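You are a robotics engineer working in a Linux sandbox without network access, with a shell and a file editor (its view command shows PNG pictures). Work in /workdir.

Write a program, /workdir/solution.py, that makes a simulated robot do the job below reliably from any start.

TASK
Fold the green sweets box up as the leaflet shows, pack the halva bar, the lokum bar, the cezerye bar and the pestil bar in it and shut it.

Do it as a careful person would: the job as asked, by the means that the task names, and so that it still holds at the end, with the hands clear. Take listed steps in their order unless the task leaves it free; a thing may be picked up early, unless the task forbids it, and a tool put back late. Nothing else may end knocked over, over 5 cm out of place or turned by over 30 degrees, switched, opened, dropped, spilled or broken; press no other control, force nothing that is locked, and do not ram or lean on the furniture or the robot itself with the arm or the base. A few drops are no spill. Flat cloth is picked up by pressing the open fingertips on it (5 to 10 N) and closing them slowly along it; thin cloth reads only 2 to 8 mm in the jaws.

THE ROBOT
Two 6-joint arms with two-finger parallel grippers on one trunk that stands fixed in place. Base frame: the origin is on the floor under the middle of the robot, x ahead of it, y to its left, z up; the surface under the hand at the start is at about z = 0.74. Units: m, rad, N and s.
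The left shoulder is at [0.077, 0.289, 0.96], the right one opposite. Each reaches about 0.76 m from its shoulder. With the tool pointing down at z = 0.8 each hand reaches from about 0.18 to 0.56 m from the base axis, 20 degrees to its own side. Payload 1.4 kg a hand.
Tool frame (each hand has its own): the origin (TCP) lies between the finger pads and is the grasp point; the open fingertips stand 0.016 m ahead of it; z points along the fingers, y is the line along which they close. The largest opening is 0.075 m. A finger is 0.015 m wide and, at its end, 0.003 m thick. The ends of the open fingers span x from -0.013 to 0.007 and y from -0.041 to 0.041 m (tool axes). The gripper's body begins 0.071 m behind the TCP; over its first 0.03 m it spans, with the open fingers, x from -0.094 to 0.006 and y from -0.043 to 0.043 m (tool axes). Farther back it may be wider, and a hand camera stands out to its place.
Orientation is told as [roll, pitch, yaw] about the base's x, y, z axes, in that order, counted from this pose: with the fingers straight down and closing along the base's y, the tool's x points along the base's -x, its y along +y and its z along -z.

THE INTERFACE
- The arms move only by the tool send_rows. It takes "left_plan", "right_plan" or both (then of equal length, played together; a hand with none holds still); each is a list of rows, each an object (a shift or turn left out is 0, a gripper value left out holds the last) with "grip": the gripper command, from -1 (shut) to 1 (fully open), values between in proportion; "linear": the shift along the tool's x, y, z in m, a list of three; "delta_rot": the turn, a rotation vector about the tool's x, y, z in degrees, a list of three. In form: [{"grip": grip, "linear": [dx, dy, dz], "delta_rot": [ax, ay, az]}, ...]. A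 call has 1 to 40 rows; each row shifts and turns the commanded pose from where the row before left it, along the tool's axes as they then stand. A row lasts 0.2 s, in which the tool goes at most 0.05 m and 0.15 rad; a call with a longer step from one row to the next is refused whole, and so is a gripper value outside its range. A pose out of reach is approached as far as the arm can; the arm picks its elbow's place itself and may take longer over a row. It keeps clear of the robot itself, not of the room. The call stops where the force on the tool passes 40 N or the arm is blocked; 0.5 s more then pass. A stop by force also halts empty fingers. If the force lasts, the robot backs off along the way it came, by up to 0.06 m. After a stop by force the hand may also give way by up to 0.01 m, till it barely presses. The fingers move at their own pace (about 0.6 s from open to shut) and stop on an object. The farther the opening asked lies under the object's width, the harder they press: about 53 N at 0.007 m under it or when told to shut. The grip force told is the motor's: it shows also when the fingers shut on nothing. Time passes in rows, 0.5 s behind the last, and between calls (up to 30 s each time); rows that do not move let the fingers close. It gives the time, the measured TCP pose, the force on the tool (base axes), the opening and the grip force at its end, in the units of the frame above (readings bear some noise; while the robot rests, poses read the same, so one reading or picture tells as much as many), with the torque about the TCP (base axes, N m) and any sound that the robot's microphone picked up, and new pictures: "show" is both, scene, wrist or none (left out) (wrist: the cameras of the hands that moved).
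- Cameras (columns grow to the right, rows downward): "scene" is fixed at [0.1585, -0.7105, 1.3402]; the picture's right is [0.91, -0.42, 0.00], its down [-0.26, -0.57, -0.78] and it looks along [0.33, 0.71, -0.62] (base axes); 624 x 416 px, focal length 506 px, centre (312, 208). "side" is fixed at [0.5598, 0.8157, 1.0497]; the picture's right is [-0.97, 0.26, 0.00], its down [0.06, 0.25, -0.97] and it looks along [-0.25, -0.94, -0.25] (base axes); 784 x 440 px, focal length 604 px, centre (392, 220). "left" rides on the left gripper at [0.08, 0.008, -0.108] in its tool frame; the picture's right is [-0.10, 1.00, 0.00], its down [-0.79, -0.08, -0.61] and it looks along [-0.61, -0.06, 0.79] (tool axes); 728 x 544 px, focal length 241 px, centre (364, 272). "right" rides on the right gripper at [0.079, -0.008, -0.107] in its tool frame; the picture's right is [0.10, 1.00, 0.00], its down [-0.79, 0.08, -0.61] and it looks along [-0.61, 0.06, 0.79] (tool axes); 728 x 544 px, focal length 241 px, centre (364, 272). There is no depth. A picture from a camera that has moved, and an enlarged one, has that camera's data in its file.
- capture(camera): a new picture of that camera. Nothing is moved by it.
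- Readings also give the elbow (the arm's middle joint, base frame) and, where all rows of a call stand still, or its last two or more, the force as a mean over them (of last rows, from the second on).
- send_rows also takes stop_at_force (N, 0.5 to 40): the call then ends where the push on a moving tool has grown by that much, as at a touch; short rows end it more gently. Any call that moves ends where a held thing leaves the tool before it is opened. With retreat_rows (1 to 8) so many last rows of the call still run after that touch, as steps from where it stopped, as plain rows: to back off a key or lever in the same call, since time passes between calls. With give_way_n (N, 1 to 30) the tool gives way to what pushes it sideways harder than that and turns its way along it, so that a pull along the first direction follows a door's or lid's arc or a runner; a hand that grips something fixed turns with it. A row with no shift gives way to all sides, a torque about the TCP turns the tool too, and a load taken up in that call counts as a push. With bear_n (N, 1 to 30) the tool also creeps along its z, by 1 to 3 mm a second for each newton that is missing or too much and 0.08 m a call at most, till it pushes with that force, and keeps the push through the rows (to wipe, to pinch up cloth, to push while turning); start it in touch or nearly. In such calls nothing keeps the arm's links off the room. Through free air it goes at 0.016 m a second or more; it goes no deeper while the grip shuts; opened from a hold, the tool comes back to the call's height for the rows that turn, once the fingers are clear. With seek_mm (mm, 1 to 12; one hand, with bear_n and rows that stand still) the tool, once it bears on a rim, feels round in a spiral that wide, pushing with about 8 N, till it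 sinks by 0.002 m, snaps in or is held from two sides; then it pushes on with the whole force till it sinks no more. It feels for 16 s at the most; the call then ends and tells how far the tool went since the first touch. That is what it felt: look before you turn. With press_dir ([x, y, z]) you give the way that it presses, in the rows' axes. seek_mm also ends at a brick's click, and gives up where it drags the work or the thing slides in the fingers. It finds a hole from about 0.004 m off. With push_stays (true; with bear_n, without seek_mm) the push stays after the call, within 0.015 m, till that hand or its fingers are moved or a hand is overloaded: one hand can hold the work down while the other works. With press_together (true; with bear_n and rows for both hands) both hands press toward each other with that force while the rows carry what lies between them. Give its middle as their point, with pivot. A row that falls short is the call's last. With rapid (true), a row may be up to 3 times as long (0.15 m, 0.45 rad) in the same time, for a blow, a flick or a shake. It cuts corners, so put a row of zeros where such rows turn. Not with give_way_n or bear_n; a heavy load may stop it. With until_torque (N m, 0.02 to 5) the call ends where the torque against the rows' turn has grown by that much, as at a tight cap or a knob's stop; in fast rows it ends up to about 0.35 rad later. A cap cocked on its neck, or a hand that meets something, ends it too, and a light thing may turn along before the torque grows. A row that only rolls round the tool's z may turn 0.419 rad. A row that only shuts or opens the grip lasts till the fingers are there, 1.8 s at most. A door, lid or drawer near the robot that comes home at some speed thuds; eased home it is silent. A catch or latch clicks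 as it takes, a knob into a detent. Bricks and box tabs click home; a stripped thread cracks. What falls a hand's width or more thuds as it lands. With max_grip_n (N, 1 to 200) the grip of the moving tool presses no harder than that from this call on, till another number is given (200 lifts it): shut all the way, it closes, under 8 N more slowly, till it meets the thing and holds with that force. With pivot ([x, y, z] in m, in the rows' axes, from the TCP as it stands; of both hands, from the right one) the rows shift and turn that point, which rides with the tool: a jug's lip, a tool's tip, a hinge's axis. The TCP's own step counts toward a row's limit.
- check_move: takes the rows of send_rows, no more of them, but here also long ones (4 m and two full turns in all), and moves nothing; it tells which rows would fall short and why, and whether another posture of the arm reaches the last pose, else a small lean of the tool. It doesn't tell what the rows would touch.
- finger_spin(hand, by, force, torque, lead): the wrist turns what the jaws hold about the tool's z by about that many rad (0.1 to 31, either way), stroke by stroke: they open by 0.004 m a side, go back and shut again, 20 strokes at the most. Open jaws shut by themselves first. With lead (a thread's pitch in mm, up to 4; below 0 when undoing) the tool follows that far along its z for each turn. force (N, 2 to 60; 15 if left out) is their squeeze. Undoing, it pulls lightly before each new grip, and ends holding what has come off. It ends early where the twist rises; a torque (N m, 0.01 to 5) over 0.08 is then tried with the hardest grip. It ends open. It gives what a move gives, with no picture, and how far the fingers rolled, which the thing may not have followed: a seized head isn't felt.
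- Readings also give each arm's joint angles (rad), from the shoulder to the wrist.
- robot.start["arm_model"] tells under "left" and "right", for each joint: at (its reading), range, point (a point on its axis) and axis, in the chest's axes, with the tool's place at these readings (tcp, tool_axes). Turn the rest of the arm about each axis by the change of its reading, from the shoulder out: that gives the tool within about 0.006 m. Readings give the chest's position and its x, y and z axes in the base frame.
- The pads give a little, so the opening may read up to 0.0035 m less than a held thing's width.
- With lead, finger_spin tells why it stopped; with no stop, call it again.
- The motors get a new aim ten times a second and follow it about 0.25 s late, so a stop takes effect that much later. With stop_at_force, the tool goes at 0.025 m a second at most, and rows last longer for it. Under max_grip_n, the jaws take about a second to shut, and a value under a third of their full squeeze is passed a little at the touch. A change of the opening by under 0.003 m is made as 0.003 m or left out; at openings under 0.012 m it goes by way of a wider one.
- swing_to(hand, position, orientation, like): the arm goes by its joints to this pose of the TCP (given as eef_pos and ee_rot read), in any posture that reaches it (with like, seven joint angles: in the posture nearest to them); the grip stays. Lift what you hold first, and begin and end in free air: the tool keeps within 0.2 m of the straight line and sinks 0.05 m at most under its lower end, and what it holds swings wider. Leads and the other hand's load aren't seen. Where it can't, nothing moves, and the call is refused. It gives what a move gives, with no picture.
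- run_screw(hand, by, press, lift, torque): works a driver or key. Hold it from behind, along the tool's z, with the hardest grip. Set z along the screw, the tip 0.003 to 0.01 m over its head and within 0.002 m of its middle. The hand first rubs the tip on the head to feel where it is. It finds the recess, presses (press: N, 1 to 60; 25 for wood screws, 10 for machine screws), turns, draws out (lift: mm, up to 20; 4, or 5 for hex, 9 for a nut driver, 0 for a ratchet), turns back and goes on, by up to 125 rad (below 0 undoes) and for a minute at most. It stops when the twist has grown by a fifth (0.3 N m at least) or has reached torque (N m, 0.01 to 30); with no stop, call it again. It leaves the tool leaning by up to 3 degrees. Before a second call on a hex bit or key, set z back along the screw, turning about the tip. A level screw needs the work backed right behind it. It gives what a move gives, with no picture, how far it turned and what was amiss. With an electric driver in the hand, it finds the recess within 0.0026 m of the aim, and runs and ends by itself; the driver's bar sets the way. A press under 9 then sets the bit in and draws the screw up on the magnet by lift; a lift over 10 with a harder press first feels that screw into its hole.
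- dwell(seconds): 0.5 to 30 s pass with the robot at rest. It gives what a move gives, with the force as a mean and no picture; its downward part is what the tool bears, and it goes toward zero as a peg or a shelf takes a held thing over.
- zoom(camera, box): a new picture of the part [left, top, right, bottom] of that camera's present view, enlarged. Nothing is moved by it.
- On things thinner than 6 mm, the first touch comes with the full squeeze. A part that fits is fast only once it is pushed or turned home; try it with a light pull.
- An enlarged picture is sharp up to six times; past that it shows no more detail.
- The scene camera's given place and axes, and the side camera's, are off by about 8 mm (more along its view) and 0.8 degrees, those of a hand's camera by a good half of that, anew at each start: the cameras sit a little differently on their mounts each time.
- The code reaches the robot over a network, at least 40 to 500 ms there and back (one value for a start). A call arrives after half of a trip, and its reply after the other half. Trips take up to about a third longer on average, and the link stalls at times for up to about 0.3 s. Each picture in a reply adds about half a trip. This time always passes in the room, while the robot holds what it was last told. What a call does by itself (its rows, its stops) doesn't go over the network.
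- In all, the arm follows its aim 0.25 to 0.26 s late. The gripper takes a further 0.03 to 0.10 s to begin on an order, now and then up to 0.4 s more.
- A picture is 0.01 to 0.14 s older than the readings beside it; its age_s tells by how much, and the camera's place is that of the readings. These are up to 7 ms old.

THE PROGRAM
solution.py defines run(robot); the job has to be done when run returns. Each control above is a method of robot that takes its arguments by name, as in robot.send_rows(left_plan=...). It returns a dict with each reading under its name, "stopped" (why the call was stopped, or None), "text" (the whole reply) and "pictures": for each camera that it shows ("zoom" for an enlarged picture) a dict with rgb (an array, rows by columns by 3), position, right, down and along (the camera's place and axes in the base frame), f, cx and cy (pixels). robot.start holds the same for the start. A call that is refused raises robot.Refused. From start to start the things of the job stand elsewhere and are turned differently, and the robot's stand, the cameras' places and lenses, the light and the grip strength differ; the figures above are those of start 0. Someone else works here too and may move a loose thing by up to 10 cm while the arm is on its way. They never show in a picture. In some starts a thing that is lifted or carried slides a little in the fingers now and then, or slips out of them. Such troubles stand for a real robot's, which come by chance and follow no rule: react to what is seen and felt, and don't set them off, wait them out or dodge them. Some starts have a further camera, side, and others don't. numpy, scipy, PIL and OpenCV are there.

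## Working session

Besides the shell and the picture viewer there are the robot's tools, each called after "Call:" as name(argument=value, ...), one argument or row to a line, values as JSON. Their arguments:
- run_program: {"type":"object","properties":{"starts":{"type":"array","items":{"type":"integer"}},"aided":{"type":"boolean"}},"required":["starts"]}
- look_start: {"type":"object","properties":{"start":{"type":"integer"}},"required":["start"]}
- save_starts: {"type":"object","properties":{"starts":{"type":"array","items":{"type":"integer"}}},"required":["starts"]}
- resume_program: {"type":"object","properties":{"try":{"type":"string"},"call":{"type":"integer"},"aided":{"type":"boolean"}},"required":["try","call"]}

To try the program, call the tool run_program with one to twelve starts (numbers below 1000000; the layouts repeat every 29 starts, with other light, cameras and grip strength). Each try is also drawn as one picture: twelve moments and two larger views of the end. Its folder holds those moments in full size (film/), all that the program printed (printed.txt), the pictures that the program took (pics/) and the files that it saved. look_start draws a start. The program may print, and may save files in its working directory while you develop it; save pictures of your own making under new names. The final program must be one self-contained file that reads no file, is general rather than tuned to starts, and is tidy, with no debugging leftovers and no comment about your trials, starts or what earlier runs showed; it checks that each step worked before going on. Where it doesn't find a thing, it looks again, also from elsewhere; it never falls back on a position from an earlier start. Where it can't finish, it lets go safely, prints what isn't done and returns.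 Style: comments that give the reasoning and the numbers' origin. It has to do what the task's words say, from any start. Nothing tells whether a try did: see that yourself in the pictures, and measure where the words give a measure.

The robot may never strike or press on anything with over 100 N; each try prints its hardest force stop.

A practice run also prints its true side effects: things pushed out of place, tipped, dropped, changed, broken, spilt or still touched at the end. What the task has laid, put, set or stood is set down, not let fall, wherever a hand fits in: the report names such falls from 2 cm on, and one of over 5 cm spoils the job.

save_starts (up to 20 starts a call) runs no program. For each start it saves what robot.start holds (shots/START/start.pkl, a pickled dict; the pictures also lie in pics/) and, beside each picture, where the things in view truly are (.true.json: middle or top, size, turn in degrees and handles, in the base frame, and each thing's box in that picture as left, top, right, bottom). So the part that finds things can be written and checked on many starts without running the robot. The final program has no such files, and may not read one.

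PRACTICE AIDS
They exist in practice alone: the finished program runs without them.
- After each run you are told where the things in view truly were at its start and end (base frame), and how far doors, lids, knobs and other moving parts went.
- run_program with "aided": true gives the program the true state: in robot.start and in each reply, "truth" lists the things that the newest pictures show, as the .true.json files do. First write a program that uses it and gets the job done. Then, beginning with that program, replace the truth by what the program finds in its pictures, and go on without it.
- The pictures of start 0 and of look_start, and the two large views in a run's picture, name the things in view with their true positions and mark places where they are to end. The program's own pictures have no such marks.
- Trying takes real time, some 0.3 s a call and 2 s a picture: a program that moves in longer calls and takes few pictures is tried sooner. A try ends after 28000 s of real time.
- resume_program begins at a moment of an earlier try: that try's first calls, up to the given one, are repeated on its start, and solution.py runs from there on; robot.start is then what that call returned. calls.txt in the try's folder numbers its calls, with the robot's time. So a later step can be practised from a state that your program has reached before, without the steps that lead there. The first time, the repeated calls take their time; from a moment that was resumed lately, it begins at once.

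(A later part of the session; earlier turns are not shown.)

```bash
cd /workdir/dev; sed -n 261,520p fold.py
```

```text
        d = better_place(W, stroke, spots, worth) if may_slide and worth < 0.55 else None
        if d is None:
            break
        note('SLIDE', round(worth, 2), np.round(d, 3))
        slide(W, d)
        worth, h, i, poses = pair(W, stroke, W.box, spots)
        if worth > 0.3:
            break
    note('READY', str(h), i, round(worth, 2))
    return worth, h, i, poses

def get_ready(W, stroke, spots=(), may_slide=True):
    """Bring one hand to the stroke's start and set the other on the floor at one of the spots. Gives hand and variant."""
    _, h, i, poses = choose(W, stroke, spots, may_slide)
    if h is None:
        raise Trouble('out of reach')
    g, steps = other(h), stroke.steps(W.box, i)[:stroke.held]
    holder, mate = W.hands[g], sweep(W, h, steps)
    p, R = holder.true()
    stays = min(ease(W, g, p[None] + 0.004 * UP, R[None], holder.width, s.box, mate, ROLL * int(p[2] > TABLE + 0.04), push=holder.push)[0] for s in steps[::4])
    if spots and holder.holds and stays > 0.7 and min(np.linalg.norm(W.box.at(*s) - holder.tip()) for s in spots) < 0.025:
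        way = find_way(W, h, (steps[0].p, steps[0].R), steps[0].opening)
        if way is not None:
            follow_way(W, h, way, steps[0].opening)
            return h, i
    let_go(W, g)
    if not spots and stays < 0.9:
        park(W, g, mate)
    travel(W, h, (steps[0].p, steps[0].R), steps[0].opening)
    if not spots:
        return h, i
    for _, (p, R) in poses:
        way = find_way(W, g, (p + 0.02 * UP, R), 0.0)
        if way is not None:
            follow_way(W, g, way, 0.0)
            press(W, g, (p, R))
            return h, i
    raise Trouble('no way for the holding hand')

def push_stroke(box, name, spots, there, back, carry=0.0, crush=0.0, face=-1, touching=(), count=2500):
    """Shut fingertips push a panel through `there`, a list of crease angles, press on it with the force `crush`, and let it
    come `back`. While the panel is low the finger's shank carries its edge by friction, pressing against it with `carry`."""
    path = there + back
    j = RNG.integers(len(spots), size=count)
    lean, toward, spin, follow = (RNG.uniform(0, 1, (count, 4)) ** [0.7, 1, 1, 2] * [52, 360, 360, 0.6]).T
    R_all = box.R.T @ leaning(lean, toward, spin)
    # The hand may turn along with the panel by the share `follow`.
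    turned = [lg(box.R.T @ box.with_(a).frames()[0][NAMES.index(name)] @ box.with_(path[len(path) // 3]).frames()[0][NAMES.index(name)].T @ box.R) for a in path]
    def keys(box, k):
        out = []
        for angles, turn in zip(path, turned):
            b, R = box.with_(angles), box.R @ rv(follow[k, None] * turn) @ R_all[k]
            p, uv = np.zeros((len(k), 3)), np.zeros((len(k), 2))
            for n in np.unique(j[k]):
                p[j[k] == n], uv[j[k] == n] = touch(b, name, spots[n], R[j[k] == n], 0.0, face)
            outward, away = normal(b, name, face), way_off(b, name, face)
            key = Key(p, R, 0.0, b, [(-carry * np.clip(-outward[2] / 0.5 - 0.3, 0, 1) * away, TIP)])
            # Bad are a contact near the crease, a finger that points away from the face, and one that overhangs a low edge.
            key.into, key.cost = -away, 30 * np.maximum(lever(name, np.array(spots[0]) / 1000) - 0.004 - lever(name, uv), 0)
            key.cost += 0.3 * np.maximum(R[..., 2] @ outward, 0)
            key.rise = np.clip(-2 * outward[2], 0, 1) * np.clip((outward[2] + 0.94) * 8, 0, 1)
            if outward[2] < -0.6:
                rays = SHUT_EDGES @ R.transpose(0, 2, 1)
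                height, ahead = rays[..., 2] - rays[..., 2].min(1, keepdims=True), -rays @ away
                ramp = np.degrees((np.where(height < 0.004, ahead, -1).max(1) - np.where(height < 0.018, ahead, -1).max(1)) / 0.014)
                key.cost += 0.004 * (25 - np.degrees(-R[..., 2] @ away)).clip(0) + 0.04 * np.maximum(-12 - ramp, 0)
            out.append(key)
        def off(key):
            return [key.off(-0.007 * key.into), key.off(-0.009 * key.into - 0.035 * key.R[..., 2])]
        ends, peak = off(out[0])[::-1] + off(out[-1]), out[len(there) - 1]
        # Leaning the force downward, as far as friction allows, keeps it from shoving the box.
        down = (peak.into - 0.4 * UP) / np.linalg.norm(peak.into - 0.4 * UP)
        hard = [peak.plus(u * crush * down) for u in (0.25, 0.5, 0.75, 1, 1, 1, 1, 0.6, 0.25) if crush]
        for key in out[len(there):]:
            key.into = None
        return ends[:2] + out[:len(there)] + hard + out[len(there):] + ends[2:]
    return Stroke(box, keys, 0.002 * lean + 0.04 * j + 0.15 * follow, (name, *touching))

def jaw_axes(out, tilt, side, flip):
    """Tool axes, in the box's, with the jaws closing along the bearing `out`; `tilt` lifts the outer finger."""
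    return Rz(out) @ Ry(-tilt) @ turns(side, 0) @ turns(flip, 2) @ R0

def jaw_tip(out, side, flip, which, opening):
    """The lowest corner of the outer (1) or inner (-1) finger's pad, in tool axes."""
    R = jaw_axes(out, 0, side, flip)
    return np.c_[lowest_corner(R)[:, 0], which * np.sign(R[..., 1] @ Rz(out)[:, 0]) * opening / 2, 0 * side + TIP[2]]

def scoop_stroke(box, shares, name, edges, out, rise=42, press=25.0, span=0.066):
    """One fingertip presses the card on the table, the other squeezes a panel's cut edge and lifts it by friction
    as the hand tilts. `shares` tells how the bend spreads over the creases between the two."""
    j, side, flip = grid(np.arange(len(edges)), np.arange(-40, 41, 8), (90, -90))
    def keys(box, k):
        o = box.R @ Rz(out)[:, 0]
        def tip(which, w):
            return jaw_tip(out, side[k], flip[k], which, w)
        def edge(b):
            return np.array([b.at(*e, -1.5, name) for e in edges])[j[k]]
        # The inner fingertip stays where it is set down; the outer one starts on the table.
        foot = edge(box) * [1, 1, 0] + (box.pos[2] + CARD / 2) * UP - span * o
        under = edge(box)[0, 2] - (box.pos[2] - CARD / 2)
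        def key(b, inner, outer, opening=None):
            d = edge(b)[0] - foot[0]
            d = np.array([d @ o, d[2]])
            R = box.R @ jaw_axes(out, np.degrees(np.arctan2(d[1], d[0]) - np.arcsin(under / np.linalg.norm(d))), side[k], flip[k])
            w = opening or np.sqrt(d @ d - under ** 2)
            return Key(foot - apply(R, tip(-1, w)), R, w, b, [(-inner * press * UP, tip(-1, w)), (-outer * press * UP, tip(1, w))], opening or 0.0)
        down = key(box, 0.15, 0.15, OPEN)
        steps = [down.off(0.02 * UP), down.off(0.004 * UP), down, key(box, 0.5, 0.5, OPEN)] + [key(box, 0.5, 0.5) for _ in range(4)]
        steps[-1].least = span - 0.018
        for a in np.linspace(0, rise, int(rise / 5) + 1):
            b = box.with_({n: box.ang[n] + share * a for n, share in shares.items()})
            steps.append(key(b, 1, 0))
        rest = box.with_({n: max(keeps(b.ang[n]), box.ang[n]) for n in shares})
        end = key(b, 0.3, 0, OPEN)
        return steps + [end, end.off(0.006 * UP + 0.003 * o, box=rest), end.off(0.03 * UP + 0.003 * o, box=rest)]
    return Stroke(box, keys, 0.004 * np.abs(side) + 0.03 * j, (name, *shares))

def roll_stroke(box, reach=30):
    """One finger of the open jaws pushes the inner wall over and down, `reach` mm from its crease; the other
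    catches the front wall from outside, and in the end the two pinch the double wall. The tabs have to slide over the
    floor for that, which lifts the inner wall by 2 or 3 mm: so the hand rocks by 16 degrees while it squeezes."""
    far, lean, flip, most = grid((42, 56, 70), np.arange(-20, 21, 10), (90, -90), (22, 30, 38))
    x, side = np.sign(flip) * far, -np.sign(flip) * lean
    start = np.array([box.ang[n] for n in ROLL])
    curl = max(start[1] + start[2] + 15, 60)
    def state(over):
        top = max(start[1], np.interp(over, (0, 100, 130, 158, 168, 180), (0, 68, 88, 88, 75, 68)))
        return np.interp(over, (60, 100, 130, 152), (76, 84, 88, 90)), top, over - top
    path = [*np.linspace(start, state(curl), 7)] + [state(a) for a in np.linspace(curl, 158, 14)[1:]]
    def keys(box, k):
        def key(angles, tilt, down=5.0):
            b, over = box.with_(dict(zip(ROLL, angles))), angles[1] + angles[2]
            R = box.R @ turns(tilt + 0 * side[k], 0) @ jaw_axes(90, 0, side[k], flip[k])
            lead = np.sign(R[..., 1] @ box.R[:, 1])
            p = np.zeros((len(k), 3))
            for n in np.unique(x[k]):
                m = x[k] == n
                p[m] = touch(b, 'inner', (n, -118.3 - reach), R[m], 0.0, finger=lead[m])[0]
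            # The other finger comes down well outside the front wall and only then closes in on it, with its tip or its pad.
            along, outward = R[..., 1] * lead[:, None], normal(b, 'front')
            to_brim = b.at(0, -111.5, -1.5, 'front') - p - R @ TIP
            gap = max((to_brim @ outward / -(along @ outward)).max(), -np.sum(to_brim * along, 1).min()) + np.interp(over, (100, 128), (0.012, 0))
            w = gap if over > 90 else np.clip(gap, 0.03, 0.05)
            if over > 122:
                return Key(p - along * w / 2, R, w, b, [(-down * UP, TIP)], ask=w if over < 160 else 0.0)
            out = Key(p - along * w / 2, R, w, b, [(-normal(b, 'inner') * over / 70, TIP)])
            out.into = -normal(b, 'inner')
            return out
        def tilt(angles):
            """Both pads stick, so the outer one has to stay at one height on the front wall."""
            _, y, z = box.local(box.with_(dict(zip(ROLL, angles))).at(0, -118.3 - reach, -1.5, 'inner'))
            return np.minimum(most[k], np.degrees(np.arctan2(z - 16, y + 68)))
        out = [key(a, tilt(a)) for a in path]
        pinch = [key(state(a), t, 2.0) for a, t in ((161, 4), (161, 4), (164, 0), (168, -4), (174, -8), (180, -12), (180, -12))]
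        bare = box.copy(**dict.fromkeys((*ROLL, 'fear+', 'fear-'), 0))
        def heel(u, z, force=0.0, opening=0.0):
            R = box.R @ turns(np.full(len(k), -6 + 3 * u), 0) @ jaw_axes(90, 0, (1 - u) * side[k] - u * 27 * np.sign(flip[k]), flip[k])
            tips = np.array([box.at(n, -63.5 - 60 * opening, z) for n in x[k]])
            key = Key(tips - R @ TIP, R, max(opening, 0.009), bare, [(-force * UP, HEEL)], ask=opening)
            key.grip = 8
            return key
        first = out[0]
        away = way_off(first.box, 'inner')
        return ([first.off(0.009 * away - 0.03 * first.R[..., 2]), first.off(0.007 * away)] + out + pinch
                + [heel(u, 18) for u in (0, 0, 0.5, 1)] + [heel(1, z, f) for z, f in ((16, 4), (13, 9), (11, 14), (10, 20), (10, 26), (10, 31), (10, 12), (11, 2))]
                + [heel(1, z, 0, w) for z, w in ((11, 0.02), (13, 0.045), (22, 0.07), (45, 0.07), (80, 0.07))])
    return Stroke(box, keys, 0.003 * np.abs(lean - 10) + 0.002 * np.abs(far - 56) + 0.004 * np.abs(most - 30), ROLL + ('fear+', 'fear-'))
HEEL = np.array([-0.094, 0, -0.071])

def lid_state(total):
    """How a bend spreads over the creases of the back wall and the lid: the back wall goes first."""
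    lid = max(0.2 * total, total - 90)
    return {'back': total - lid, 'lid': lid}

def lift_stroke(box, rise=90):
    """The jaws pinch a wing lightly, so that it can turn between them, and take the lid over far enough to stay upright."""
    s, y, side, flip, follow = grid((1, -1), (200, 180), np.arange(-40, 41, 10), (90, -90), (0.45, 0.6, 0.75))
    upright = box.with_({'wing+': 90, 'wing-': 90})
    def keys(box, k):
        def key(a, opening, lift=0.0, out=0.0):
            b = Box(box.pos, box.R, {**upright.ang, **lid_state(a)})
            R = box.R @ turns(follow[k] * a, 0) @ jaw_axes(0, 0, side[k], flip[k])
            spots = np.array([b.at(n * 112, m, -out, 'wing' + '-+'[int(n > 0)]) for n, m in zip(s[k], y[k])])
            return Key(spots - lift * R[..., 2] - R @ TIP, R, max(opening, 0.004), b, ask=opening)
        rest = keeps(lid_state(rise)['back']) + keeps(lid_state(rise)['lid']) + 4
        return ([key(0, 0.046, 0.045, 8), key(0, 0.046, 0, 8)] + [key(0, 0, 0, out) for out in (8, 4, 0, 0, 0)]
                + [key(a, 0) for a in (*np.linspace(0, rise, 14)[1:], *np.linspace(rise, rest, 6)[1:])]
                + [key(rest, 0.046, 0, 8)] * 2 + [key(rest, 0.046, 0.04, 8)])
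    return Stroke(box, keys, 0.002 * np.abs(side) + 0.3 * (0.75 - follow), ('wing+', 'wing-'))

def seat_stroke(box):
    """The end of the shut fingers, set level across the double wall, presses its top down."""
    x, side, across, yaw = grid((-60, -40, -20, 0, 20, 40, 60), np.arange(-40, 41, 10), (-8, 0, 8, 16), (-30, -15, 0, 15, 30, 150, 165, 180, 195, 210))
    R_all = turns(-across, 0) @ turns(side, 1) @ jaw_axes(90, 0, 0 * side, yaw)
    def keys(box, k):
        R = box.R @ R_all[k]
        key = Key(np.array([box.at(n, -61.5, 47.5) for n in x[k]]) - apply(R, lowest_corner(R) * [0, 1, 1]), R, 0.0, box)
        return [key.off(0.03 * UP), key.off(0.007 * UP)] + [key.plus(-f * UP) for f in (3, 8, 14, 20, 26, 29, 12, 2)] + [key.off(0.006 * UP), key.off(0.03 * UP)]
    # What counts is how level the fingertip's end lies across the wall; its inner corner may be a little lower.
    slope = np.degrees(np.arctan(R_all[:, 2, 0] / R_all[:, 1, 0]))
    return Stroke(box, keys, 0.003 * np.abs(side) + 0.001 * np.abs(x) + 0.02 * np.abs(slope + 3) + 0.3 * np.abs(np.sin(np.radians(yaw))), ROLL)

def lid_over(box, total):
    """The back wall's and the lid's creases when the lid is pushed over: the wall goes on until it meets the ears."""
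    lid = max(box.ang['lid'], total - 90.5)
    return {'back': total - lid, 'lid': lid}

# The flap's tip passes the front wall's top when the lid is 163 degrees over, and clears it if it is bent by 98 degrees or more.
# The back wall gives way and the box may slide, so the finger goes 9 mm farther. At 167 it has to leave.
TUCKING = (155, 155, 155, 155, 159, 162, 165, 167)
def tuck_stroke(box, bent=118):
    """Shut fingertips push the flap in until it is `bent` that far, and keep it so while the lid comes down."""
    x, lean, toward, spin = grid((0, 30, -30), (36, 44, 52), np.arange(-130, -49, 20), np.arange(0, 360, 15))
    R_all, loose = leaning(lean, toward, spin), min(box.ang['flap'], bent)
    def keys(box, k):
        def key(total, flap):
            R, b = box.R @ R_all[k], box.with_({'back': 90.5, 'lid': total - 90.5, 'flap': flap})
            p, uv = np.zeros((len(k), 3)), np.zeros((len(k), 2))
            for n in np.unique(x[k]):
                p[x[k] == n], uv[x[k] == n] = touch(b, 'flap', (n, 260), R[x[k] == n], 0.0)
            # The crease takes about 0.06 N there for each degree.
            out = Key(p, R, 0.0, b, [(-0.06 * (flap - loose + 6) * normal(b, 'flap'), TIP)])
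            out.cost = 30 * np.maximum(0.019 - lever('flap', uv), 0)
            return out
        on = [key(*state) for state in zip(TUCKING[:1] + TUCKING, np.minimum(np.linspace(loose, 2 * bent - loose, 9), bent))]
        away = normal(on[0].box, 'flap')
        return ([on[0].off(d * away) for d in (0.025, 0.005)] + on[1:]
                + [on[-1].off(z * UP - y * box.R[:, 1]) for y, z in ((0.008, 0.004), (0.016, 0.008), (0.03, 0.014), (0.06, 0.035))])
    return Stroke(box, keys, 0.002 * np.abs(toward + 90) + 0.002 * np.abs(x) + 0.004 * np.abs(lean - 45), ('flap', 'lid'))

GRASP = np.array([0.0, 0.0, 0.010])     # the tool point that is put 4 mm over a bar's middle
# The hand leans along the bar, and takes it at or beside its middle. For a far bar the jaws may also come askew
# or tilted: they set it straight as they shut.
BAR_SIDE, BAR_FLIP, BAR_END, BAR_ALONG, BAR_ASKEW, BAR_TILT = grid(np.arange(-48, 49, 8), (90, -90), (90, -90), (0, 0.014, -0.014), (0, 18, -18, 35, -35), (0, 14, -14))
BAR_COST = 0.002 * np.abs(BAR_SIDE) + 5 * np.abs(BAR_ALONG) + 0.016 * np.abs(BAR_ASKEW) + 0.035 * np.abs(BAR_TILT)
BAR_AXES = jaw_axes(90, 0, BAR_SIDE, BAR_FLIP)
def bar_key(middle, R, k, lift, opening, box, ask=None):
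    middle, R = middle + R[..., 0] * BAR_ALONG[k, None], R @ BAR_AXES[k]
    return Key(middle + (0.004 + lift) * UP - R @ GRASP, R, opening, box, ask=ask)

def pick_stroke(box, name, bar, opening):
    def keys(box, k):
        def key(lift, opening, ask=None):
            return bar_key(bar[0], bar[1] @ turns(BAR_ASKEW[k], 2) @ turns(BAR_TILT[k], 0), k, lift, opening, box, ask)
        return [key(z, opening) for z in (0.06, 0.025, 0)] + [key(z, 2 * BAR[1], 0.0) for z in (0, 0.02, 0.055)]
    return Stroke(box, keys, BAR_COST + 2 * (opening < 0.05) * (BAR_ASKEW != 0), (name,))

def put_stroke(box, spot, turn=0.0):
    """Set a bar down with its middle at `spot` (mm, the box's axes), along the box's y or turned from that."""
    def keys(box, k):
        def key(lift, opening, ask=None):
            return bar_key(box.at(*spot), box.R @ turns(BAR_END[k] + turn, 2), k, lift, opening, box, ask)
        return [key(z, 2 * BAR[1], 0.0) for z in (0.07, 0.05, 0.024, 0.004, 0)] + [key(z, 0.039) for z in (0, 0.022, 0.07)]
    return Stroke(box, keys, BAR_COST, ('side+', 'side-'))
```

```bash
cd /workdir/dev; cat job.py
```

```text
# ---------------------------------------------------------------- doing a stroke
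def observe(W, *tries):
    """Look with all cameras after a stroke. `tries` are the crease angles that it may have left, the likeliest first."""
    W.free.update(*tries)
    W.loosen(0.004, 1.5, [7 if any(n in t for t in tries) else 2 for n in HINGES])
    views = look(W, W.cameras, tries or ({},))
    note('  now', mm(W.box.pos[:2], 0), round(W.box.yaw), ' '.join(f'{k} {v:.0f}' for k, v in W.box.ang.items() if abs(v) > 2))
    return views

def approach(W, stroke, spots=(), may_slide=True, **options):
    """Bring the hands to a stroke, look once more and go up to the card. Gives the hand, the variant and its steps."""
    h, i = get_ready(W, stroke, spots, may_slide)
    look_again(W, h)
    steps = stroke.steps(W.box, i)
    move(W, h, steps[:2], **options)
    settle(W, h, steps[1])
    return h, i, steps

def back_off(W, h):
    """Leave whatever the fingers touch: let it go, then up and back along them."""
    hand = W.hands[h]
    here = hand.key()
    if hand.load is NO_LOAD and hand.width > 0.002:
        here.opening = min(hand.width + 0.012, OPEN)
    else:
        here.opening = hand.opening
    for key in here.off(0), here.off(0.012 * UP), here.off(0.03 * UP - 0.02 * here.R[:, 2]):
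        move(W, h, [key])

def perform(W, stroke, spots=(), may_slide=True, **options):
    """Do a stroke, or as much of it as will go. Gives the last step that was reached."""
    h, _, steps = approach(W, stroke, spots, may_slide, **options)
    hand, part = W.hands[h], []
    for key, after in zip(steps[2:-2], steps[3:]):
        part.append(key)
        if key.least or after is steps[-2] or (key.into is None) != (after.into is None):
            if not (move if key.into is None else partial(drive, snaps=True))(W, h, part, **options) or hand.width < key.least:
                note('BAIL', mm(hand.width))
                p, R = hand.true()
                back_off(W, h)
                return min(part, key=lambda k: np.linalg.norm(k.p - p) + 0.1 * np.linalg.norm(k.R - R))
            part = []
    if not move(W, h, steps[-2:], **options):
        back_off(W, h)
    return steps[-1]

# ---------------------------------------------------------------- folding
def floor_spots(xs, ys):
    return [(x, y, 1.5) for y in ys for x in xs]
# Where the other hand may hold the box down.
MIDDLE = floor_spots((0, 35, -35), (0,)) + floor_spots((0,), (30, -30)) + floor_spots((60, -60), (20, -20))
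REAR = floor_spots((0, 35, -35), (40, 55, 20))
LID = floor_spots((0, 30, -30), (150, 170, 130))
WINGS = floor_spots((0, 30, -30), (185, 165))
RIM = [(x, -65, 46.4) for x in (0, 30, -30, 60, -60)]

# For each panel that starts flat on the table: points of its cut edge to lift it by, and the bearing of that edge.
EDGES = {'inner': ([(x, -159.9) for x in (0, 15, -15)], -90), 'flap': ([(x, 271) for x in (0, 30, -30, 55, -55)], 90)}
# For each panel that is folded by pushing: where to push, how far, where to hold, and the forces that carry and crush it.
BENDS = {'flap': ([(x, 262) for x in (0, 30, -30, 55, -55)], 130, LID, 4, 0)}
for t, s in SIDES:
    EDGES['side' + t] = [(s * 141.5, y) for y in (0, 25, -25, 45, -45)], 90 - 90 * s
    EDGES['wing' + t] = [(s * 129.1, y) for y in (185, 170, 200)], 90 - 90 * s
    BENDS['side' + t] = [(s * 131, 0)], 143, floor_spots((0, -s * 30, s * 25, -s * 60), (0, 12, -12)), 4, 24
    BENDS['wing' + t] = [(s * 120, y) for y in (185, 170, 200)], 160, WINGS, 4, 0
    BENDS['fear' + t] = [(s * 113, -110)], 158, MIDDLE, 0, 0
    BENDS['bear' + t] = [(s * 113, 105)], 158, MIDDLE, 0, 0

def lies_flat(box, name):
    """Whether a panel's edge is too low for a fingertip to get under it."""
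    return name in EDGES and box.local(box.at(*EDGES[name][0][0], 0, name))[2] < 7.5

def scoop(W, name):
    # The front's cut edge is two creases away from the finger that presses, and these share the bend.
    shares, rise = ({'top': 0.55, 'inner': 0.45}, 62) if name == 'inner' else ({name: 1}, 52)
    perform(W, scoop_stroke(W.box, shares, name, *EDGES[name], rise), max_grip_n=16)
    observe(W, *[{n: W.box.ang[n] + share * kept for n, share in shares.items()} for kept in (17, 0, 8, 28)])

def bend_stroke(box, name):
    spots, peak, _, carry, crush = BENDS[name]
    there = [*np.linspace(box.ang[name], peak, int((peak - box.ang[name]) / 8) + 2), peak, peak]
    back = np.linspace(peak, keeps(peak) - 3, 4)[1:]
    return push_stroke(box, name, spots, *([{name: a} for a in part] for part in (there, back)), carry, crush)

def bend(W, name):
    """Fold a panel far past the right angle, so that it is near that when it has sprung back."""
    before, kept = W.box.ang[name], keeps(BENDS[name][1]) + 3 * (BENDS[name][4] > 0)
    perform(W, bend_stroke(W.box, name), BENDS[name][2])
    def state(a):
        # A side that is crushed flat has its ears bent back by the panels that lie beside it.
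        ears = [n for n in EARS if PANELS[n]['parent'] == name and W.box.ang[n] < 20]
        return {name: a, **{n: min(W.box.ang[n], np.interp(a, (79, 87), (0, -33))) for n in ears}}
    observe(W, *map(state, [kept, *np.arange(kept - 6, min(before, kept - 6) - 12, -13)]))

def straighten(W, name):
    """A crease keeps some degrees of the way it was last moved, so a side that was pushed outward is pinched upright once more."""
    perform(W, slide_stroke(W.box, np.zeros((1, 3)), name), max_grip_n=10)
    observe(W, {name: W.box.ang[name] + 4})

def raise_front(W):
    start = np.array([W.box.ang[n] for n in ROLL])
    def state(a):
        give = np.interp(a - start[0], (0, 12, 40, 92), (0, 11, 25, 36))
        return dict(zip(ROLL, (a, start[1] + 0.55 * give, start[2] + 0.45 * give)))
    there = [state(a) for a in (*np.linspace(start[0], max(24, start[0]), 7), *np.linspace(max(24, start[0]), 94, 11)[1:], 94)]
    back = [state(80), state(65), state(50), dict(zip(ROLL, (45, start[1] + 5, start[2])))]
    perform(W, push_stroke(W.box, 'inner', [(x, -134) for x in (0, 20, -20)], there, back, 4.0, touching=ROLL), MIDDLE)
    observe(W, *[dict(zip(ROLL, (front, start[1] + top, start[2]))) for front in (42, 28, 14, 0) for top in (18, 3)])

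LOCKED = {'front': 89.3, 'top': 90.5, 'inner': 89, 'side+': 89.5, 'side-': 89.5, 'fear+': 90, 'fear-': 90}
SPRUNG = [dict(zip(ROLL, a)) for a in ((51, 48, 55), (51, 50, 35), (46, 38, 15), (42, 33, 4), (55, 65, 65), (70, 70, 75))]
def roll(W):
    h, _, steps = approach(W, roll_stroke(W.box), REAR, max_grip_n=25)
    W.pin({'fear+': 89, 'fear-': 89})
    n, before = 2 + sum(key.into is not None for key in steps), W.clicks
    if drive(W, h, steps[2:n]):
        for key in steps[n:]:
            # The double wall is 10 mm thick; while it gapes, pressing on it would only drive the tabs into the floor.
            if W.hands[h].width < 0.015 or key.push[2] > -3:
                move(W, h, [key], max_grip_n=key.grip or 25)
    else:
        back_off(W, h)
    note('CLICKS', W.clicks - before)
    observe(W, *([LOCKED] + SPRUNG if W.clicks > before else SPRUNG + [LOCKED]))

def seat(W):
    perform(W, seat_stroke(W.box))
    observe(W, LOCKED, *SPRUNG)

# ---------------------------------------------------------------- packing
PLACES = (-60, -20, 20, 60)      # across the box: four bars of 32 mm leave 8 mm for each finger

def seek(W, name):
    """Find a bar anew, from where the hands are or from above."""
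    for place in None, (28, 0.3, 0.3), (0, 0.3, 0.3), (0, 0.27, 0.15):
        if place:
            overview(W, *place)
        find_bars(W, observe(W), [name])
        if name in W.things:
            return
    raise Trouble(f'the {name} bar was not found')

def picks(W, name, bar):
    """For each hand the ease of all variants of taking a bar, and the jaws' opening for it."""
    # Wide jaws forgive more; narrow ones fit in where the bar lies close to something.
    for opening in 0.068, 0.044:
        pick = pick_stroke(W.box, name, bar, opening)
        limit = {h: np.zeros(len(pick.cost)) for h in HANDS}
        for worth, h, i in sum((pick.rate(W, h, W.box, most=400) for h in HANDS), []):
            limit[h][i] = worth + pick.cost[i]
        if max(map(max, limit.values())) > 0.3:
            break
    return limit, opening

def rated(W, put, limit):
    """The worth of the best variant that suits both a pick and a put, with its hand and number."""
    put.limit = limit
    return pair(W, put, W.box, ())[:3]

def halfway(W, name, limit, put):
    """A put on a free part of the table from which a bar can be taken on to the box, and the worth of the harder move."""
    bar, best = W.things[name][0], (-9, None)
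    others = [b for n, b in W.things.items() if n != name] + [block(W.box.at(0, 100), (0.13, 0.172, 0.05), W.box.R)]
    spots = bar + RNG.normal(0, 0.09, (400, 3)) * [1, 1, 0] + [0.7 * (0.38 - bar[0]), 0, 0]
    free = np.min([block_gap(spots, 0, b) for b in others], 0) > 0.07
    for spot in [p for p in spots[free] if cv2.pointPolygonTest(W.table, p[:2].tolist(), False) > 0][:25]:
        yaw = RNG.uniform(-90, 90)
        first = put_stroke(W.box, W.box.local(spot), yaw - W.box.yaw - 90)
        worth = rated(W, first, limit)[0]
        if worth > best[0]:
            worth = min(worth, rated(W, put, picks(W, name, block(spot, BAR, Rz(yaw)))[0])[0])
            best = max(best, (worth, first), key=lambda o: o[0])
        if best[0] > 0.5:
            break
    return best

def pack(W, name):
    if name not in W.things:
        seek(W, name)
    limit, opening = picks(W, name, W.things[name])
    puts = {x: put_stroke(W.box, (x, 3, 11)) for x in PLACES if x not in W.packed.values()}
    # Far places are filled first, while there is still a choice.
    x = max(puts, key=lambda x: min(rated(W, puts[x], limit)[0], 0.6) + W.box.at(x, 0)[0])
    put = puts[x]
    worth, h, i, _ = choose(W, put)
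    if worth < 0.25:
        better, first = halfway(W, name, limit, put)
        if better > worth + 0.15:
            x, put, (worth, h, i) = None, first, rated(W, first, limit)
    if h is None:
        make_room(W, name)
        raise Trouble(f'the {name} bar is out of reach')
    note('PACK', name, x, h, BAR_SIDE[i], BAR_ASKEW[i], BAR_TILT[i], opening)
    let_go(W, other(h))
    park(W, other(h), sweep(W, h, put.steps(W.box, i)))
    carry(W, h, i, name, opening, put)
    check_bar(W, h, name, x)

def make_room(W, name):
    """Slide the box away from a bar."""
    outline = W.box.frames()
    outline = outline[1][E_PANEL] + apply(outline[0][E_PANEL], E_POINT) - W.box.pos
    def gap(d):
        return min(block_gap(W.box.pos + [*d[:2], 0] + outline @ Rz(d[2]).T, 0, W.things[name]).min(), 0.1) - 0.2 * np.hypot(*d[:2])
    for d in sorted(RNG.normal(0, 1, (60, 3)) * [0.04, 0.06, 20], key=gap, reverse=True):
        if slide_path(W, d) is not None and pair(W, slide_stroke(W.box, slide_path(W, d)), W.box, ())[0] > 0.4:
            return slide(W, d)

def carry(W, h, i, name, opening, put):
    hand, bar = W.hands[h], W.things[name]
    top = pick_stroke(W.box, name, bar, opening).steps(W.box, i)[0]
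    travel(W, h, (top.p, top.R), opening)
    # The bar is taken as the hand's own camera sees it, and only if it is still there.
    seen, match = find_bar(name, snap(W, [h]), bar[0][:2], (0.05, 0.05), taken_by(W, name))
    turn = (np.degrees(lg(seen[1] @ bar[1].T)[2]) + 90) % 180 - 90
    note('  near', mm(seen[0] - bar[0], 0), round(turn), round(float(match), 2))
    if match < 0.42 or np.linalg.norm(seen[0] - bar[0]) > 0.025 or abs(turn) > 20:
        del W.things[name]
        raise Trouble(f'the {name} bar has moved')
    pick = pick_stroke(W.box, name, block(seen[0], BAR, Rz(turn) @ bar[1]), opening).steps(W.box, i)
    for key in pick[1:3]:
        move(W, h, [key])
        settle(W, h, key)
    # Sweets keep a dent from about 7 N on.
    W.play({}, {h: 0.0}, rest=8, max_grip_n=6)
    note('  grip', mm(hand.width), W.last[h + '_grip_force'])
    del W.things[name]
    def keep_hold(went=True):
        # A bar reads 32 mm across, or 19 mm if it has come to stand on its edge.
        if not (went and 0.014 < hand.width < 0.037):
            hand.load = NO_LOAD
            back_off(W, h)
            raise Trouble(f'the {name} bar is not in the jaws')
    keep_hold()
    keep_hold(move(W, h, pick[4:]))
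    hand.load = np.c_[GRASP + np.outer(np.array([-0.03, 0, 0.03]) - BAR_ALONG[i], BAR_AXES[i][0]), [0.021] * 3]
    try:
        top = put.steps(W.box, i)[0]
        travel(W, h, (top.p, top.R), hand.width)
        look_again(W, h)
    except Trouble:
        keep_hold(not W.slipped)
        travel(W, h, (pick[-1].p, pick[-1].R), hand.width)
        set_down(W, h, pick[4], pick[3], pick[2:0:-1])
        raise
    note('  grip', mm(hand.width), W.last[h + '_grip_force'])
    steps = put.steps(W.box, i)
    keep_hold(move(W, h, steps[1:3]))
    settle(W, h, steps[2])
    keep_hold()
    set_down(W, h, steps[3], steps[4], steps[5:])

def set_down(W, h, above, down, away):
    move(W, h, [above])
    settle(W, h, above)
    move(W, h, [down.plus(-2 * UP)])
    W.hands[h].load = NO_LOAD
    W.play({}, {h: away[0].opening})
    move(W, h, away[1:])

def check_bar(W, h, name, x):
    """See where a bar has come to lie; it is packed if it is at its place `x` in the box."""
    views = observe(W)
    bar, match = find_bar(name, views, W.hands[h].tip()[:2], (0.06, 0.06), taken_by(W, name))
    W.things.pop(name, None)
    ends = W.box.local(bar[0] + np.outer((-1, 1), BAR[0] * bar[1][:, 0]))
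    note('  laid', np.round(ends[:, :2]).tolist(), round(float(match), 2))
    if x is not None and match > 0.3 and np.all(np.abs(ends[:, :2] - (x, 3)) < (14, 58)):
        W.packed[name] = x
    elif match > 0.42:
        W.things[name] = bar

# ---------------------------------------------------------------- shutting
def lift_lid(W):
    perform(W, lift_stroke(W.box, 78), RIM, max_grip_n=8)
    observe(W, *[{'back': back, 'lid': lid} for back, lid in ((19, 8), (29, 5), (10, 7), (0, 0))])

def raise_stroke(box):
    total = box.ang['back'] + box.ang['lid']
    there = [lid_over(box, t) for t in np.linspace(total, 135, int((135 - total) / 8) + 2)]
    back = [{'back': b, 'lid': l} for b, l in ((80, 38), (66, 30), (54, 22), (45, 16))]
    return push_stroke(box, 'lid', [(x, 220) for x in (0, 25, -25)], there, back, touching=('flap',))

def raise_lid(W):
    """Pushed over from behind, the lid stays steep enough for a finger to reach its middle."""
    perform(W, raise_stroke(W.box), RIM)
    observe(W, *[{'back': back, 'lid': lid} for back, lid in ((47, 20), (47, 8), (35, 12), (24, 8), (14, 7))])

LAST_DEGREES = (146, 151, *TUCKING[3:], 170, 173, 176, 180)
def shut_stroke(box):
    total = box.ang['back'] + box.ang['lid']
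    totals = [*np.linspace(total, 140, int(abs(140 - total) / 8) + 2), *LAST_DEGREES]
    stroke = push_stroke(box, 'lid', [(x, 168) for x in (0, 25, -25)], [lid_over(box, t) for t in totals], [])
    stroke.held, stroke.helper = stroke.held - len(LAST_DEGREES), tuck_stroke(box)
    return stroke

def tuck(W, h, lid, flap):
    """Hand h brings the lid down through the steps `lid` while the other one goes through `flap`."""
    hand, g = W.hands[h], other(h)
    def lid_against(total, force, most=7):
        # The finger on the lid takes the other's push, and presses enough for friction to carry that.
        key = lid[total].plus(-force * (W.box.R[:, 1] + 0.7 * UP))
        key.into = lid[total].into
        drive(W, h, [key], most, keep=True)
    drive(W, h, [lid[151], lid[155]])
    for key in flap[:2]:
        move(W, g, [key])
        settle(W, g, key)
    for total, key in zip(TUCKING, flap[2:]):
        move(W, g, [key])
        # A flap that has landed on the wall buckles from about 9 N.
        lid_against(total, key.push[:3] @ W.box.R[:, 1], 5)
    note('  tucked lag', mm(W.box.R.T @ (lid[167].p + lid[167].R @ TIP - hand.tip()), 0), np.round(hand.push[:3], 1)); peek(W)
    for total, key in zip((170, 173, 176, 180), flap[-4:]):
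        lid_against(total, 0)
        move(W, g, [key])

SHUT = {'back': 88, 'lid': 91, 'flap': 88}
def shut(W):
    """One hand pushes the lid over and down. The other holds the box at first, and then tucks the flap in."""
    stroke, was = shut_stroke(W.box), dict(W.box.ang)
    h, i, steps = approach(W, stroke, RIM)
    hand, g, n = W.hands[h], other(h), len(steps) - 2 - len(LAST_DEGREES)
    try:
        if not drive(W, h, steps[2:n + 1]):
            raise Trouble('the lid got away')
        W.box = W.box.with_(steps[n].box.ang)
        let_go(W, g)
        for worth, _, k in stroke.helper.rate(W, g, W.box, mate=sweep(W, h, steps[n:-5]))[:40:8]:
            first = stroke.helper.steps(W.box, k)[0]
            way = find_way(W, g, (first.p, first.R), 0.0)
            if way is not None:
                break
        else:
            raise Trouble('no way to the flap')
        note('TUCK', round(worth, 2), k)
        follow_way(W, g, way, 0.0)
        W.loosen(0.008, 3)
        observe(W, {'back': 90, 'lid': 54, 'flap': was['flap']}, {'back': 84, 'lid': 54})
        # The finger lies on the lid, so whatever gap the two seem to have is an error that stays.
        p, R = hand.true()
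        gap = ((p + SHUT_EDGES @ R.T - W.box.at(0, 170, -1.5, 'lid')) @ normal(W.box, 'lid')).min()
        note('MISS', mm(gap))
        lid = dict(zip(LAST_DEGREES, stroke.steps(W.box, i)[n:]))
        for key in lid.values():
            key.p = key.p - np.clip(gap, -0.006, 0.006) * key.into
        tuck(W, h, lid, tuck_stroke(W.box).steps(W.box, k))
        W.loosen(0.008, 3)
        observe(W, SHUT, {'back': 90, 'lid': 85, 'flap': 45}); peek(W)
        if W.box.ang['flap'] < 65:
            raise Trouble('the flap is outside')
        down = hand.key()
        down.opening = 0.0
        move(W, h, [down.off(0).plus(-f * UP) for f in (8, 13, 18, 12, 6, 1)])
        move(W, h, [down.off(z * UP) for z in (0.004, 0.008, 0.015, 0.03, 0.07)])
    except Trouble as trouble:
        note('TROUBLE', trouble)
        # The finger gives way to the lid as it springs back.
        let_go(W, g)
        move(W, h, [key.off(0) for key in steps[n:n - 7:-1]])
        back_off(W, h)
    W.loosen(0.01, 4)
    observe(W, SHUT, *[{'back': b, 'lid': l, 'flap': f} for b, l, f in ((55, 54, was['flap']), (75, 58, 50), (52, 36, was['flap']), (88, 70, was['flap']), (47, 20, was['flap']))])

# ---------------------------------------------------------------- the job
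def next_step(W):
    """The first thing that is still to be done, in the leaflet's order: its name and how to do it. None at the end."""
    box, angle = W.box, W.box.ang
    def short(name, wanted):
        """A crease that won't keep its angle after two tries is left at a little less."""
        return angle[name] < wanted - 2 * max(W.tries[name] - 1, 0)
    def fold(name):
        return (name + ' edge', partial(scoop, W, name)) if lies_flat(box, name) else (name, partial(bend, W, name))
    def ease_of(name):
        lifted = box.with_({name: max(angle[name], 14)})
        return pair(W, bend_stroke(lifted, name), lifted, MIDDLE)[0] + 0.3 * (not lies_flat(box, name))
    if min(angle['front'], (angle['top'] + angle['inner']) / 2) < 80:
        # Once its ears are in, a side can't be pushed past upright any more.
        sides = ['side' + t for t, _ in SIDES if short('side' + t, 81 if max(angle['fear' + t], angle['bear' + t]) < 40 else 60)]
        if sides:
            return fold(max(sides, key=ease_of) if len(sides) > 1 else sides[0])
        # An ear that stands out by more than 6 degrees jams the wall that has to rise past it.
        for name in EARS:
            if name in W.free and short(name, 84) or W.tries[name] == 0:
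                return fold(name)
        for name in 'side+', 'side-':
            if angle[name] < 80 and W.tries[name + ' upright'] <= W.tries['roll'] // 2:
                return name + ' upright', partial(straighten, W, name)
        if lies_flat(box, 'inner'):
            return fold('inner')
        return ('front', partial(raise_front, W)) if short('front', 28) else ('roll', partial(roll, W))
    if (W.clicks < 2 or angle['top'] < 81) and W.tries['seat'] < 2:
        return 'seat', partial(seat, W)
    W.pin(LOCKED)
    over = angle['back'] + angle['lid']
    if over < 12:
        for name, wanted in ('bear+', 85), ('bear-', 85), ('flap', 55), ('wing+', 85), ('wing-', 85):
            if short(name, wanted):
                return fold(name)
        for name in BARS:
            if name not in W.packed:
                return name, partial(pack, W, name)
        return 'lift', partial(lift_lid, W)
    if over < 50:
        return 'raise', partial(raise_lid, W)
    return ('shut', partial(shut, W)) if over < 172 else None

def clear_hands(W):
    """Take both hands off the box and back; one that is hemmed in waits for the other."""
    waiting = list(HANDS)
    for h in HANDS:
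        let_go(W, h)
    for turn in range(4):
        for h in waiting[:]:
            try:
                if turn > 1:
                    back_off(W, h)
                park(W, h)
                waiting.remove(h)
            except Trouble:
                pass

MOST_TRIES = 9
def work(W):
    step = next_step(W)
    while step:
        name, action = step
        if W.tries[name] == MOST_TRIES:
            raise Trouble(f'the step "{name}" has failed again and again')
        W.whim = 0.05 * W.tries[name]
        W.tries[name] += 1
        begun(W, name)
        try:
            action()
        except Trouble as trouble:
            note('TROUBLE', trouble)
            clear_hands(W)
            W.loosen(0.006, 2, 5)
            observe(W)
        step = next_step(W)
```

```bash
cd /workdir/dev; cat dbg.py x.py full.py e56.py; cat st.py tr2.py; ls ../runs | tail -30
```

```text
TRUE={'front wall':'front','wall top':'top','inner wall':'inner','back wall':'back','lid':'lid','lid flap':'flap','left side':'side-','right side':'side+','left front ear':'fear-','right front ear':'fear+','left back ear':'bear-','right back ear':'bear+','left lid wing':'wing-','right lid wing':'wing+'}
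def true_box(truth,prev=None):
    T={t['name']:t for t in truth}
    b=T['green sweets box']; ang=dict(prev.ang) if prev else {}
    for n,t in T.items():
        if n[17:] in TRUE: ang[TRUE[n[17:]]]=t['now']
    B=Box([*b['centre'][:2],0.7415],Rz(b['yaw']),ang); B.tilt=b.get('tilt'); B.z=b['centre'][2]
    B.known=[TRUE[n[17:]] for n in T if n[17:] in TRUE]
    return B
def draw(box,view,name=None,extra=None,up=1):
    im=cv2.resize(view.rgb[:,:,::-1].copy(),None,fx=up,fy=up,interpolation=cv2.INTER_CUBIC)
    e=visible_edges(view,box.frames())
    off,w=find_edges(view,e,0.002)
    for uv,ww,o,sc in zip(e['uv'],w,off,e['scale']):
        cv2.circle(im,tuple(np.round(((uv+0.5)*up-0.5)*16).astype(int).tolist()),16,(0,255,255) if ww>0 and abs(o)<max(1,0.001*sc) else (0,0,255),-1,cv2.LINE_AA,4)
    for P in (extra if extra is not None else []):
        uv=view.project(P)[0]; cv2.circle(im,tuple(np.round(((uv+0.5)*up-0.5)*16).astype(int).tolist()),32,(255,0,255),-1,cv2.LINE_AA,4)
    if name: cv2.imwrite(name,im)
    return im
def loadpic(f):
    import json
    p=json.load(open(f[:-4]+'.json')); p['rgb']=cv2.imread(f)[:,:,::-1].copy(); return p
LOG=open('log.txt','w')
def note(*a):
    print(*a,file=LOG,flush=True)
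def mm(v,k=1): return np.round(np.asarray(v)*1000,k).tolist()
np.set_printoptions(suppress=True,linewidth=200)
class Counted:
    """dev: counts calls, keeps the truth of the last pictures"""
    def __init__(s,r,n=0): s.r,s.n,s.start,s.Refused,s.replies=r,n,r.start,r.Refused,[]
    def __getattr__(s,k):
        def f(**kw):
            s.n+=1; r=getattr(s.r,k)(**kw)
            s.latest=r
            if k=='capture': s.replies=s.replies[-5:]+[(s.n,kw['camera'],r)]
            return r
        return f
def freeze(W):
    d={k:v for k,v in W.__dict__.items() if k not in('robot','hands','fixed','box','last','play')}; d['rng']=RNG.bit_generator.state
    d['box']=(W.box.pos,W.box.R,W.box.ang); d['fixed']={c:(v.pos,v.R,v.f,v.c,v.size) for c,v in W.fixed.items()}
    d['hands']={h:{**H.__dict__,'chain':H.chain.__dict__} for h,H in W.hands.items()}
    return copy.deepcopy(d)
def thaw(d,robot=None):
    d=copy.deepcopy(d)
    def mk(cls,dd):
        o=cls.__new__(cls); o.__dict__.update(dd); return o
    W=mk(World,d); W.robot=robot; W.last=getattr(robot,'start',None); W.box=Box(*d['box'])
    W.fixed={c:mk(View,dict(pos=v[0],R=v[1],f=v[2],c=v[3],size=v[4],_feat=None)) for c,v in d['fixed'].items()}
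    W.hands={h:mk(Hand,{'extra':np.zeros(3),**H,'chain':mk(Chain,H['chain'])}) for h,H in d['hands'].items()}
    W.cameras=[*HANDS,*W.fixed]; W.__dict__.update({**dict(free=set(),clicks=0,packed={},tries=Counter(),whim=0.0,slipped=False),**W.__dict__})
    return W
def save(W,tag):
    pickle.dump((freeze(W),W.robot.n),open(f'state_{W.robot.n:04d}.pkl','wb')); note('STEP',tag,'call',W.robot.n,'t',round(W.last['t']),'real',round(time.time()-T0),'cpu',round(time.process_time()))
T0=time.time()
def begun(W,name):
    if W.robot: save(W,f'{name} #{W.tries[name]}')
def peek(W):
    if not W.robot: return
    T=known_truth([W.robot.capture(camera=c) for c in W.fixed])
    if T is not None: note('  PEEK',W.robot.n,' '.join(f'{k} {T.ang[k]:.0f}' for k in HINGES if k in T.known and k[1:4]!='ear'),T.tilt)
TR=open('trace.pkl','wb')
_took=World.took
def took(W,r):
    _took(W,r); T=known_truth([r])
    pickle.dump(dict(n=W.robot.n,t=r['t'],box=(W.box.pos,W.box.R),true=None if T is None else (T.pos,T.R,{k:T.ang[k] for k in T.known},T.tilt),
        hands={h:dict(pose=H.true(),aim=H.true(H.aim),push=H.push,width=H.width,force=H.force) for h,H in W.hands.items()}),TR); TR.flush()
    return r
World.took=took
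def load(robot,path):
    d,n=pickle.load(open(path,'rb'))
    if 'rng' in d: RNG.bit_generator.state=d['rng']
    return thaw(d,Counted(robot,n))
def known_truth(replies):
    T=None; kn=set()
    for r in replies:
        if 'truth' in r:
            try: T=true_box(r['truth'],T); kn|=set(T.known)
            except KeyError: pass
    if T is not None: T.known=kn
    return T
_look=look
def look(W,cameras,tries=({},)):
    pickle.dump((freeze(W),list(cameras),list(tries)),open(f'look_{W.robot.n+1:04d}.pkl','wb'))
    return _look(W,cameras,tries)
def looked(W,views,best):
    rs=W.robot.replies[-len(views):]; T=known_truth([r[2] for r in rs]); b=W.box
    head='look',rs[0][0],''.join(v.camera[0] for v in views),f'{best.good.sum()}/{best.seen.sum()}'
    if T is None: note(*head,mm(b.pos,0),round(b.yaw),' '.join(f'{k} {v:.0f}' for k,v in b.ang.items() if abs(v)>1.5 and len(views)>1))
    else:
        note(*head,'off',mm(b.pos-T.pos,0),round((b.yaw-T.yaw+180)%360-180),' '.join(f'{k} {b.ang[k]:.0f}/{T.ang[k]:.0f}' for k in HINGES if k in T.known and abs(b.ang[k]-T.ang[k])>3))
        pickle.dump((T.pos,T.R,{k:T.ang[k] for k in T.known}),open(f'true_{rs[0][0]:04d}.pkl','wb'))
NS=[0]; TRACE=[0]; BRIEF=[0]
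def trace(W,h,keys,every=1,**options):
    H=W.hands[h]
    for n in range(0,len(keys),every):
        ok=_move(W,h,keys[n:n+every],**options); G=W.last[h+'_grip_force']
        r=W.robot.zoom(camera=h,box=[164,120,564,420]); cv2.imwrite(f's_{NS[0]:03d}.png',r['pictures']['zoom']['rgb'][:,:,::-1]); NS[0]+=1
        T=known_truth([r]); p,R=H.true(); pa,Ra=H.true(H.aim)
        tips=[np.round(W.box.local(p+R@(TIP+[0,s*H.width/2,0])),1).tolist() for s in(-1,1)]
        if NS[0]%TRACE[0]==0: note(' s',NS[0]-1,h[0],*np.round(tips).tolist()[:1+(H.width>0.002)],f'w{H.width*1000:.0f}','lag',np.round((pa+Ra@TIP-p-R@TIP)@W.box.R*1000).tolist(),'P',np.round(H.push[:3]@W.box.R).tolist(),
             '' if T is None else ' '.join(f'{k} {T.ang[k]:.0f}' for k in HINGES if k in T.known and abs(T.ang[k]-W.box.ang[k])>2)+f' {mm((T.pos-W.box.pos)[:2]@W.box.R[:2,:2],0)} {T.tilt}')
        if not ok and not W.slipped: break
    return ok
_move=move
def move(W,h,keys,**options):
    return trace(W,h,keys,**options) if TRACE[0] else _move(W,h,keys,**options)
def run(robot):
    try: run2(robot)
    except Exception:
        import traceback; note(''.join(l for l in traceback.format_exc().splitlines(True) if '^^' not in l)[-700:])
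MOST_TRIES=4
def run2(robot):
    W=World(Counted(robot))
    try:
        survey(W); work(W); note('DONE')
    except Trouble as e: note('GIVE UP',e)
    clear_hands(W); save(W,'end'); peek(W); print(dict(W.tries))
def state_for(robot,cands):
    """dev: the saved state whose time is that of the resumed moment"""
    for d,c in cands:
        log=open(f'/workdir/runs/{d}/log.txt').read()
        t=int(re.search(rf'call {c} t (\d+)',log)[1])
        W=load(robot,f'/workdir/runs/{d}/state_{c:04d}.pkl')
        if all(np.linalg.norm(W.hands[h].p_read-robot.start[h+'_eef_pos'])<0.002 for h in HANDS): return W,d,c
    raise Exception('no state')
MOST_TRIES=4
def steps_until(W,stop,most):
    for _ in range(most):
        step=next_step(W)
        if step is None: return note('DONE')
        name,action=step
        if stop(name): return
        W.whim=0.05*W.tries[name]; W.tries[name]+=1; begun(W,name)
        try: action()
        except Trouble as e:
            note('TROUBLE',e); clear_hands(W); W.loosen(0.006,2,5); observe(W)
def run2(robot):
    W,d,c=state_for(robot,[('086_start1',1366),('086_start7',520),('086_start14',655),('086_start12',1327)])
    if c==520:
        W.tries['roll']=0
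        steps_until(W,lambda n:n not in('roll','seat'),3)
    elif c==655:
        for n in range(1):
            TRACE[0]=1; scoop(W,'wing+'); TRACE[0]=0
    else:
        W.tries['shut']=0
        steps_until(W,lambda n:False,2); clear_hands(W); W.robot.dwell(seconds=10); peek(W)
    save(W,'end')
import sys,re
# one line per step: name, READY, events, estimate changes and errors
for d in sys.argv[1].split(','):
    L=open(f'/workdir/runs/{d}/log.txt').read().split('STEP ')[1:]; prev={}; out=[]
    for b in L:
        ls=b.split('\n'); name=ls[0].split(' call ')[0]; call=ls[0].split(' call ')[1].split()[0]; o=[]; now=None; err=''
        for l in ls[1:]:
            w=l.split()
            if not w: continue
            if w[0]=='READY': o.append(w[1][0]+w[3])
            elif w[0]=='SLIDE': o.append('S')
            elif w[0] in('BAIL','STOP','SHORT','RESYNC'): o.append(w[0]+(w[1] if w[0]=='BAIL' else ''))
            elif w[0] in('TROUBLE','CLICKS','GIVE','PACK','near','grip','laid','PEEK','tucked','MISS','TUCK','DONE','Traceback','out','bar') or 'Error' in w[0]: o.append('<'+re.sub(r'\.0\b|(?<=,) ','',' '.join(w))[:90]+'>')
            elif w[0]=='SEARCH' and w[1]=='moved': o.append('MOVED')
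            elif w[0]=='now': t=l.split(']')[1].split(); now=dict(zip(t[1::2],map(int,t[2::2])))
            elif w[0]=='look' and len(w[2])>1: err=' '.join(f'{a} {b}/{c}' for a,b,c in re.findall(r'([a-z+-]+) (-?\d+)/(-?\d+)',l.split(']')[-1]) if abs(int(b)-int(c))>5)
        ch=''
        if now is not None:
            ch=' '.join(f'{k} {now.get(k,0)}' for k in sorted(set(now)|set(prev)) if abs(now.get(k,0)-prev.get(k,0))>3 or k==name.split()[0]); prev=now
        o=[x for i,x in enumerate(o) if i==0 or x!=o[i-1]]
        out.append(f'{call} {name}: {" ".join(o)} > {ch}'+(f' !{err}' if err else ''))
    pat=sys.argv[2] if len(sys.argv)>2 else '.'
    print('==',d); print('\n'.join(l for l in out if re.search(pat,l.split(':')[0])))
import sys,pickle,numpy as np
# tr2.py dir first last hand creases : both fingertips
d,a,b,h,names=sys.argv[1:6]; f=open(f'/workdir/runs/{d}/trace.pkl','rb'); R=[]
while True:
    try: R.append(pickle.load(f))
    except EOFError: break
R=[r for r in R if int(a)<=r['n']<=int(b)]; h={'l':'left','r':'right'}[h]; TIP=np.array([0,0,0.016])
def s(v): return ','.join(str(int(round(x))) for x in v)
for i,r in enumerate(R):
    H=r['hands'][h]; p,Q=H['pose']; pa,Qa=H['aim']; bp,bR=r['box']; T=r['true']
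    print(r['n'],*[s((p+Q@(TIP+[0,k*H['width']/2,0])-bp)@bR*1000) for k in(-1,1)],'lag',s((pa+Qa@TIP-p-Q@TIP)@bR*1000),'P',s(H['push'][:3]@bR),f"w{H['width']*1000:.0f}",
      ('| '+' '.join(f'{T[2][k]:.0f}' if k in T[2] else '?' for k in names.split(','))+' off '+s(((bp-T[0])@bR*1000)[:2])) if T else '', 'z '+s(Q[:,2]@bR*10) if i==len(R)-1 else '')
077_start20
078_start20
079_start20
080_start20
081_start20
082_start20
083_start23
083_start3
083_start33
083_start54
084_start1
084_start12
084_start17
084_start23
084_start28
084_start7
085_start12
085_start23
085_start28
085_start7
086_start1
086_start12
086_start14
086_start17
086_start23
086_start28
086_start3
086_start7
087_start7
088_start1
```

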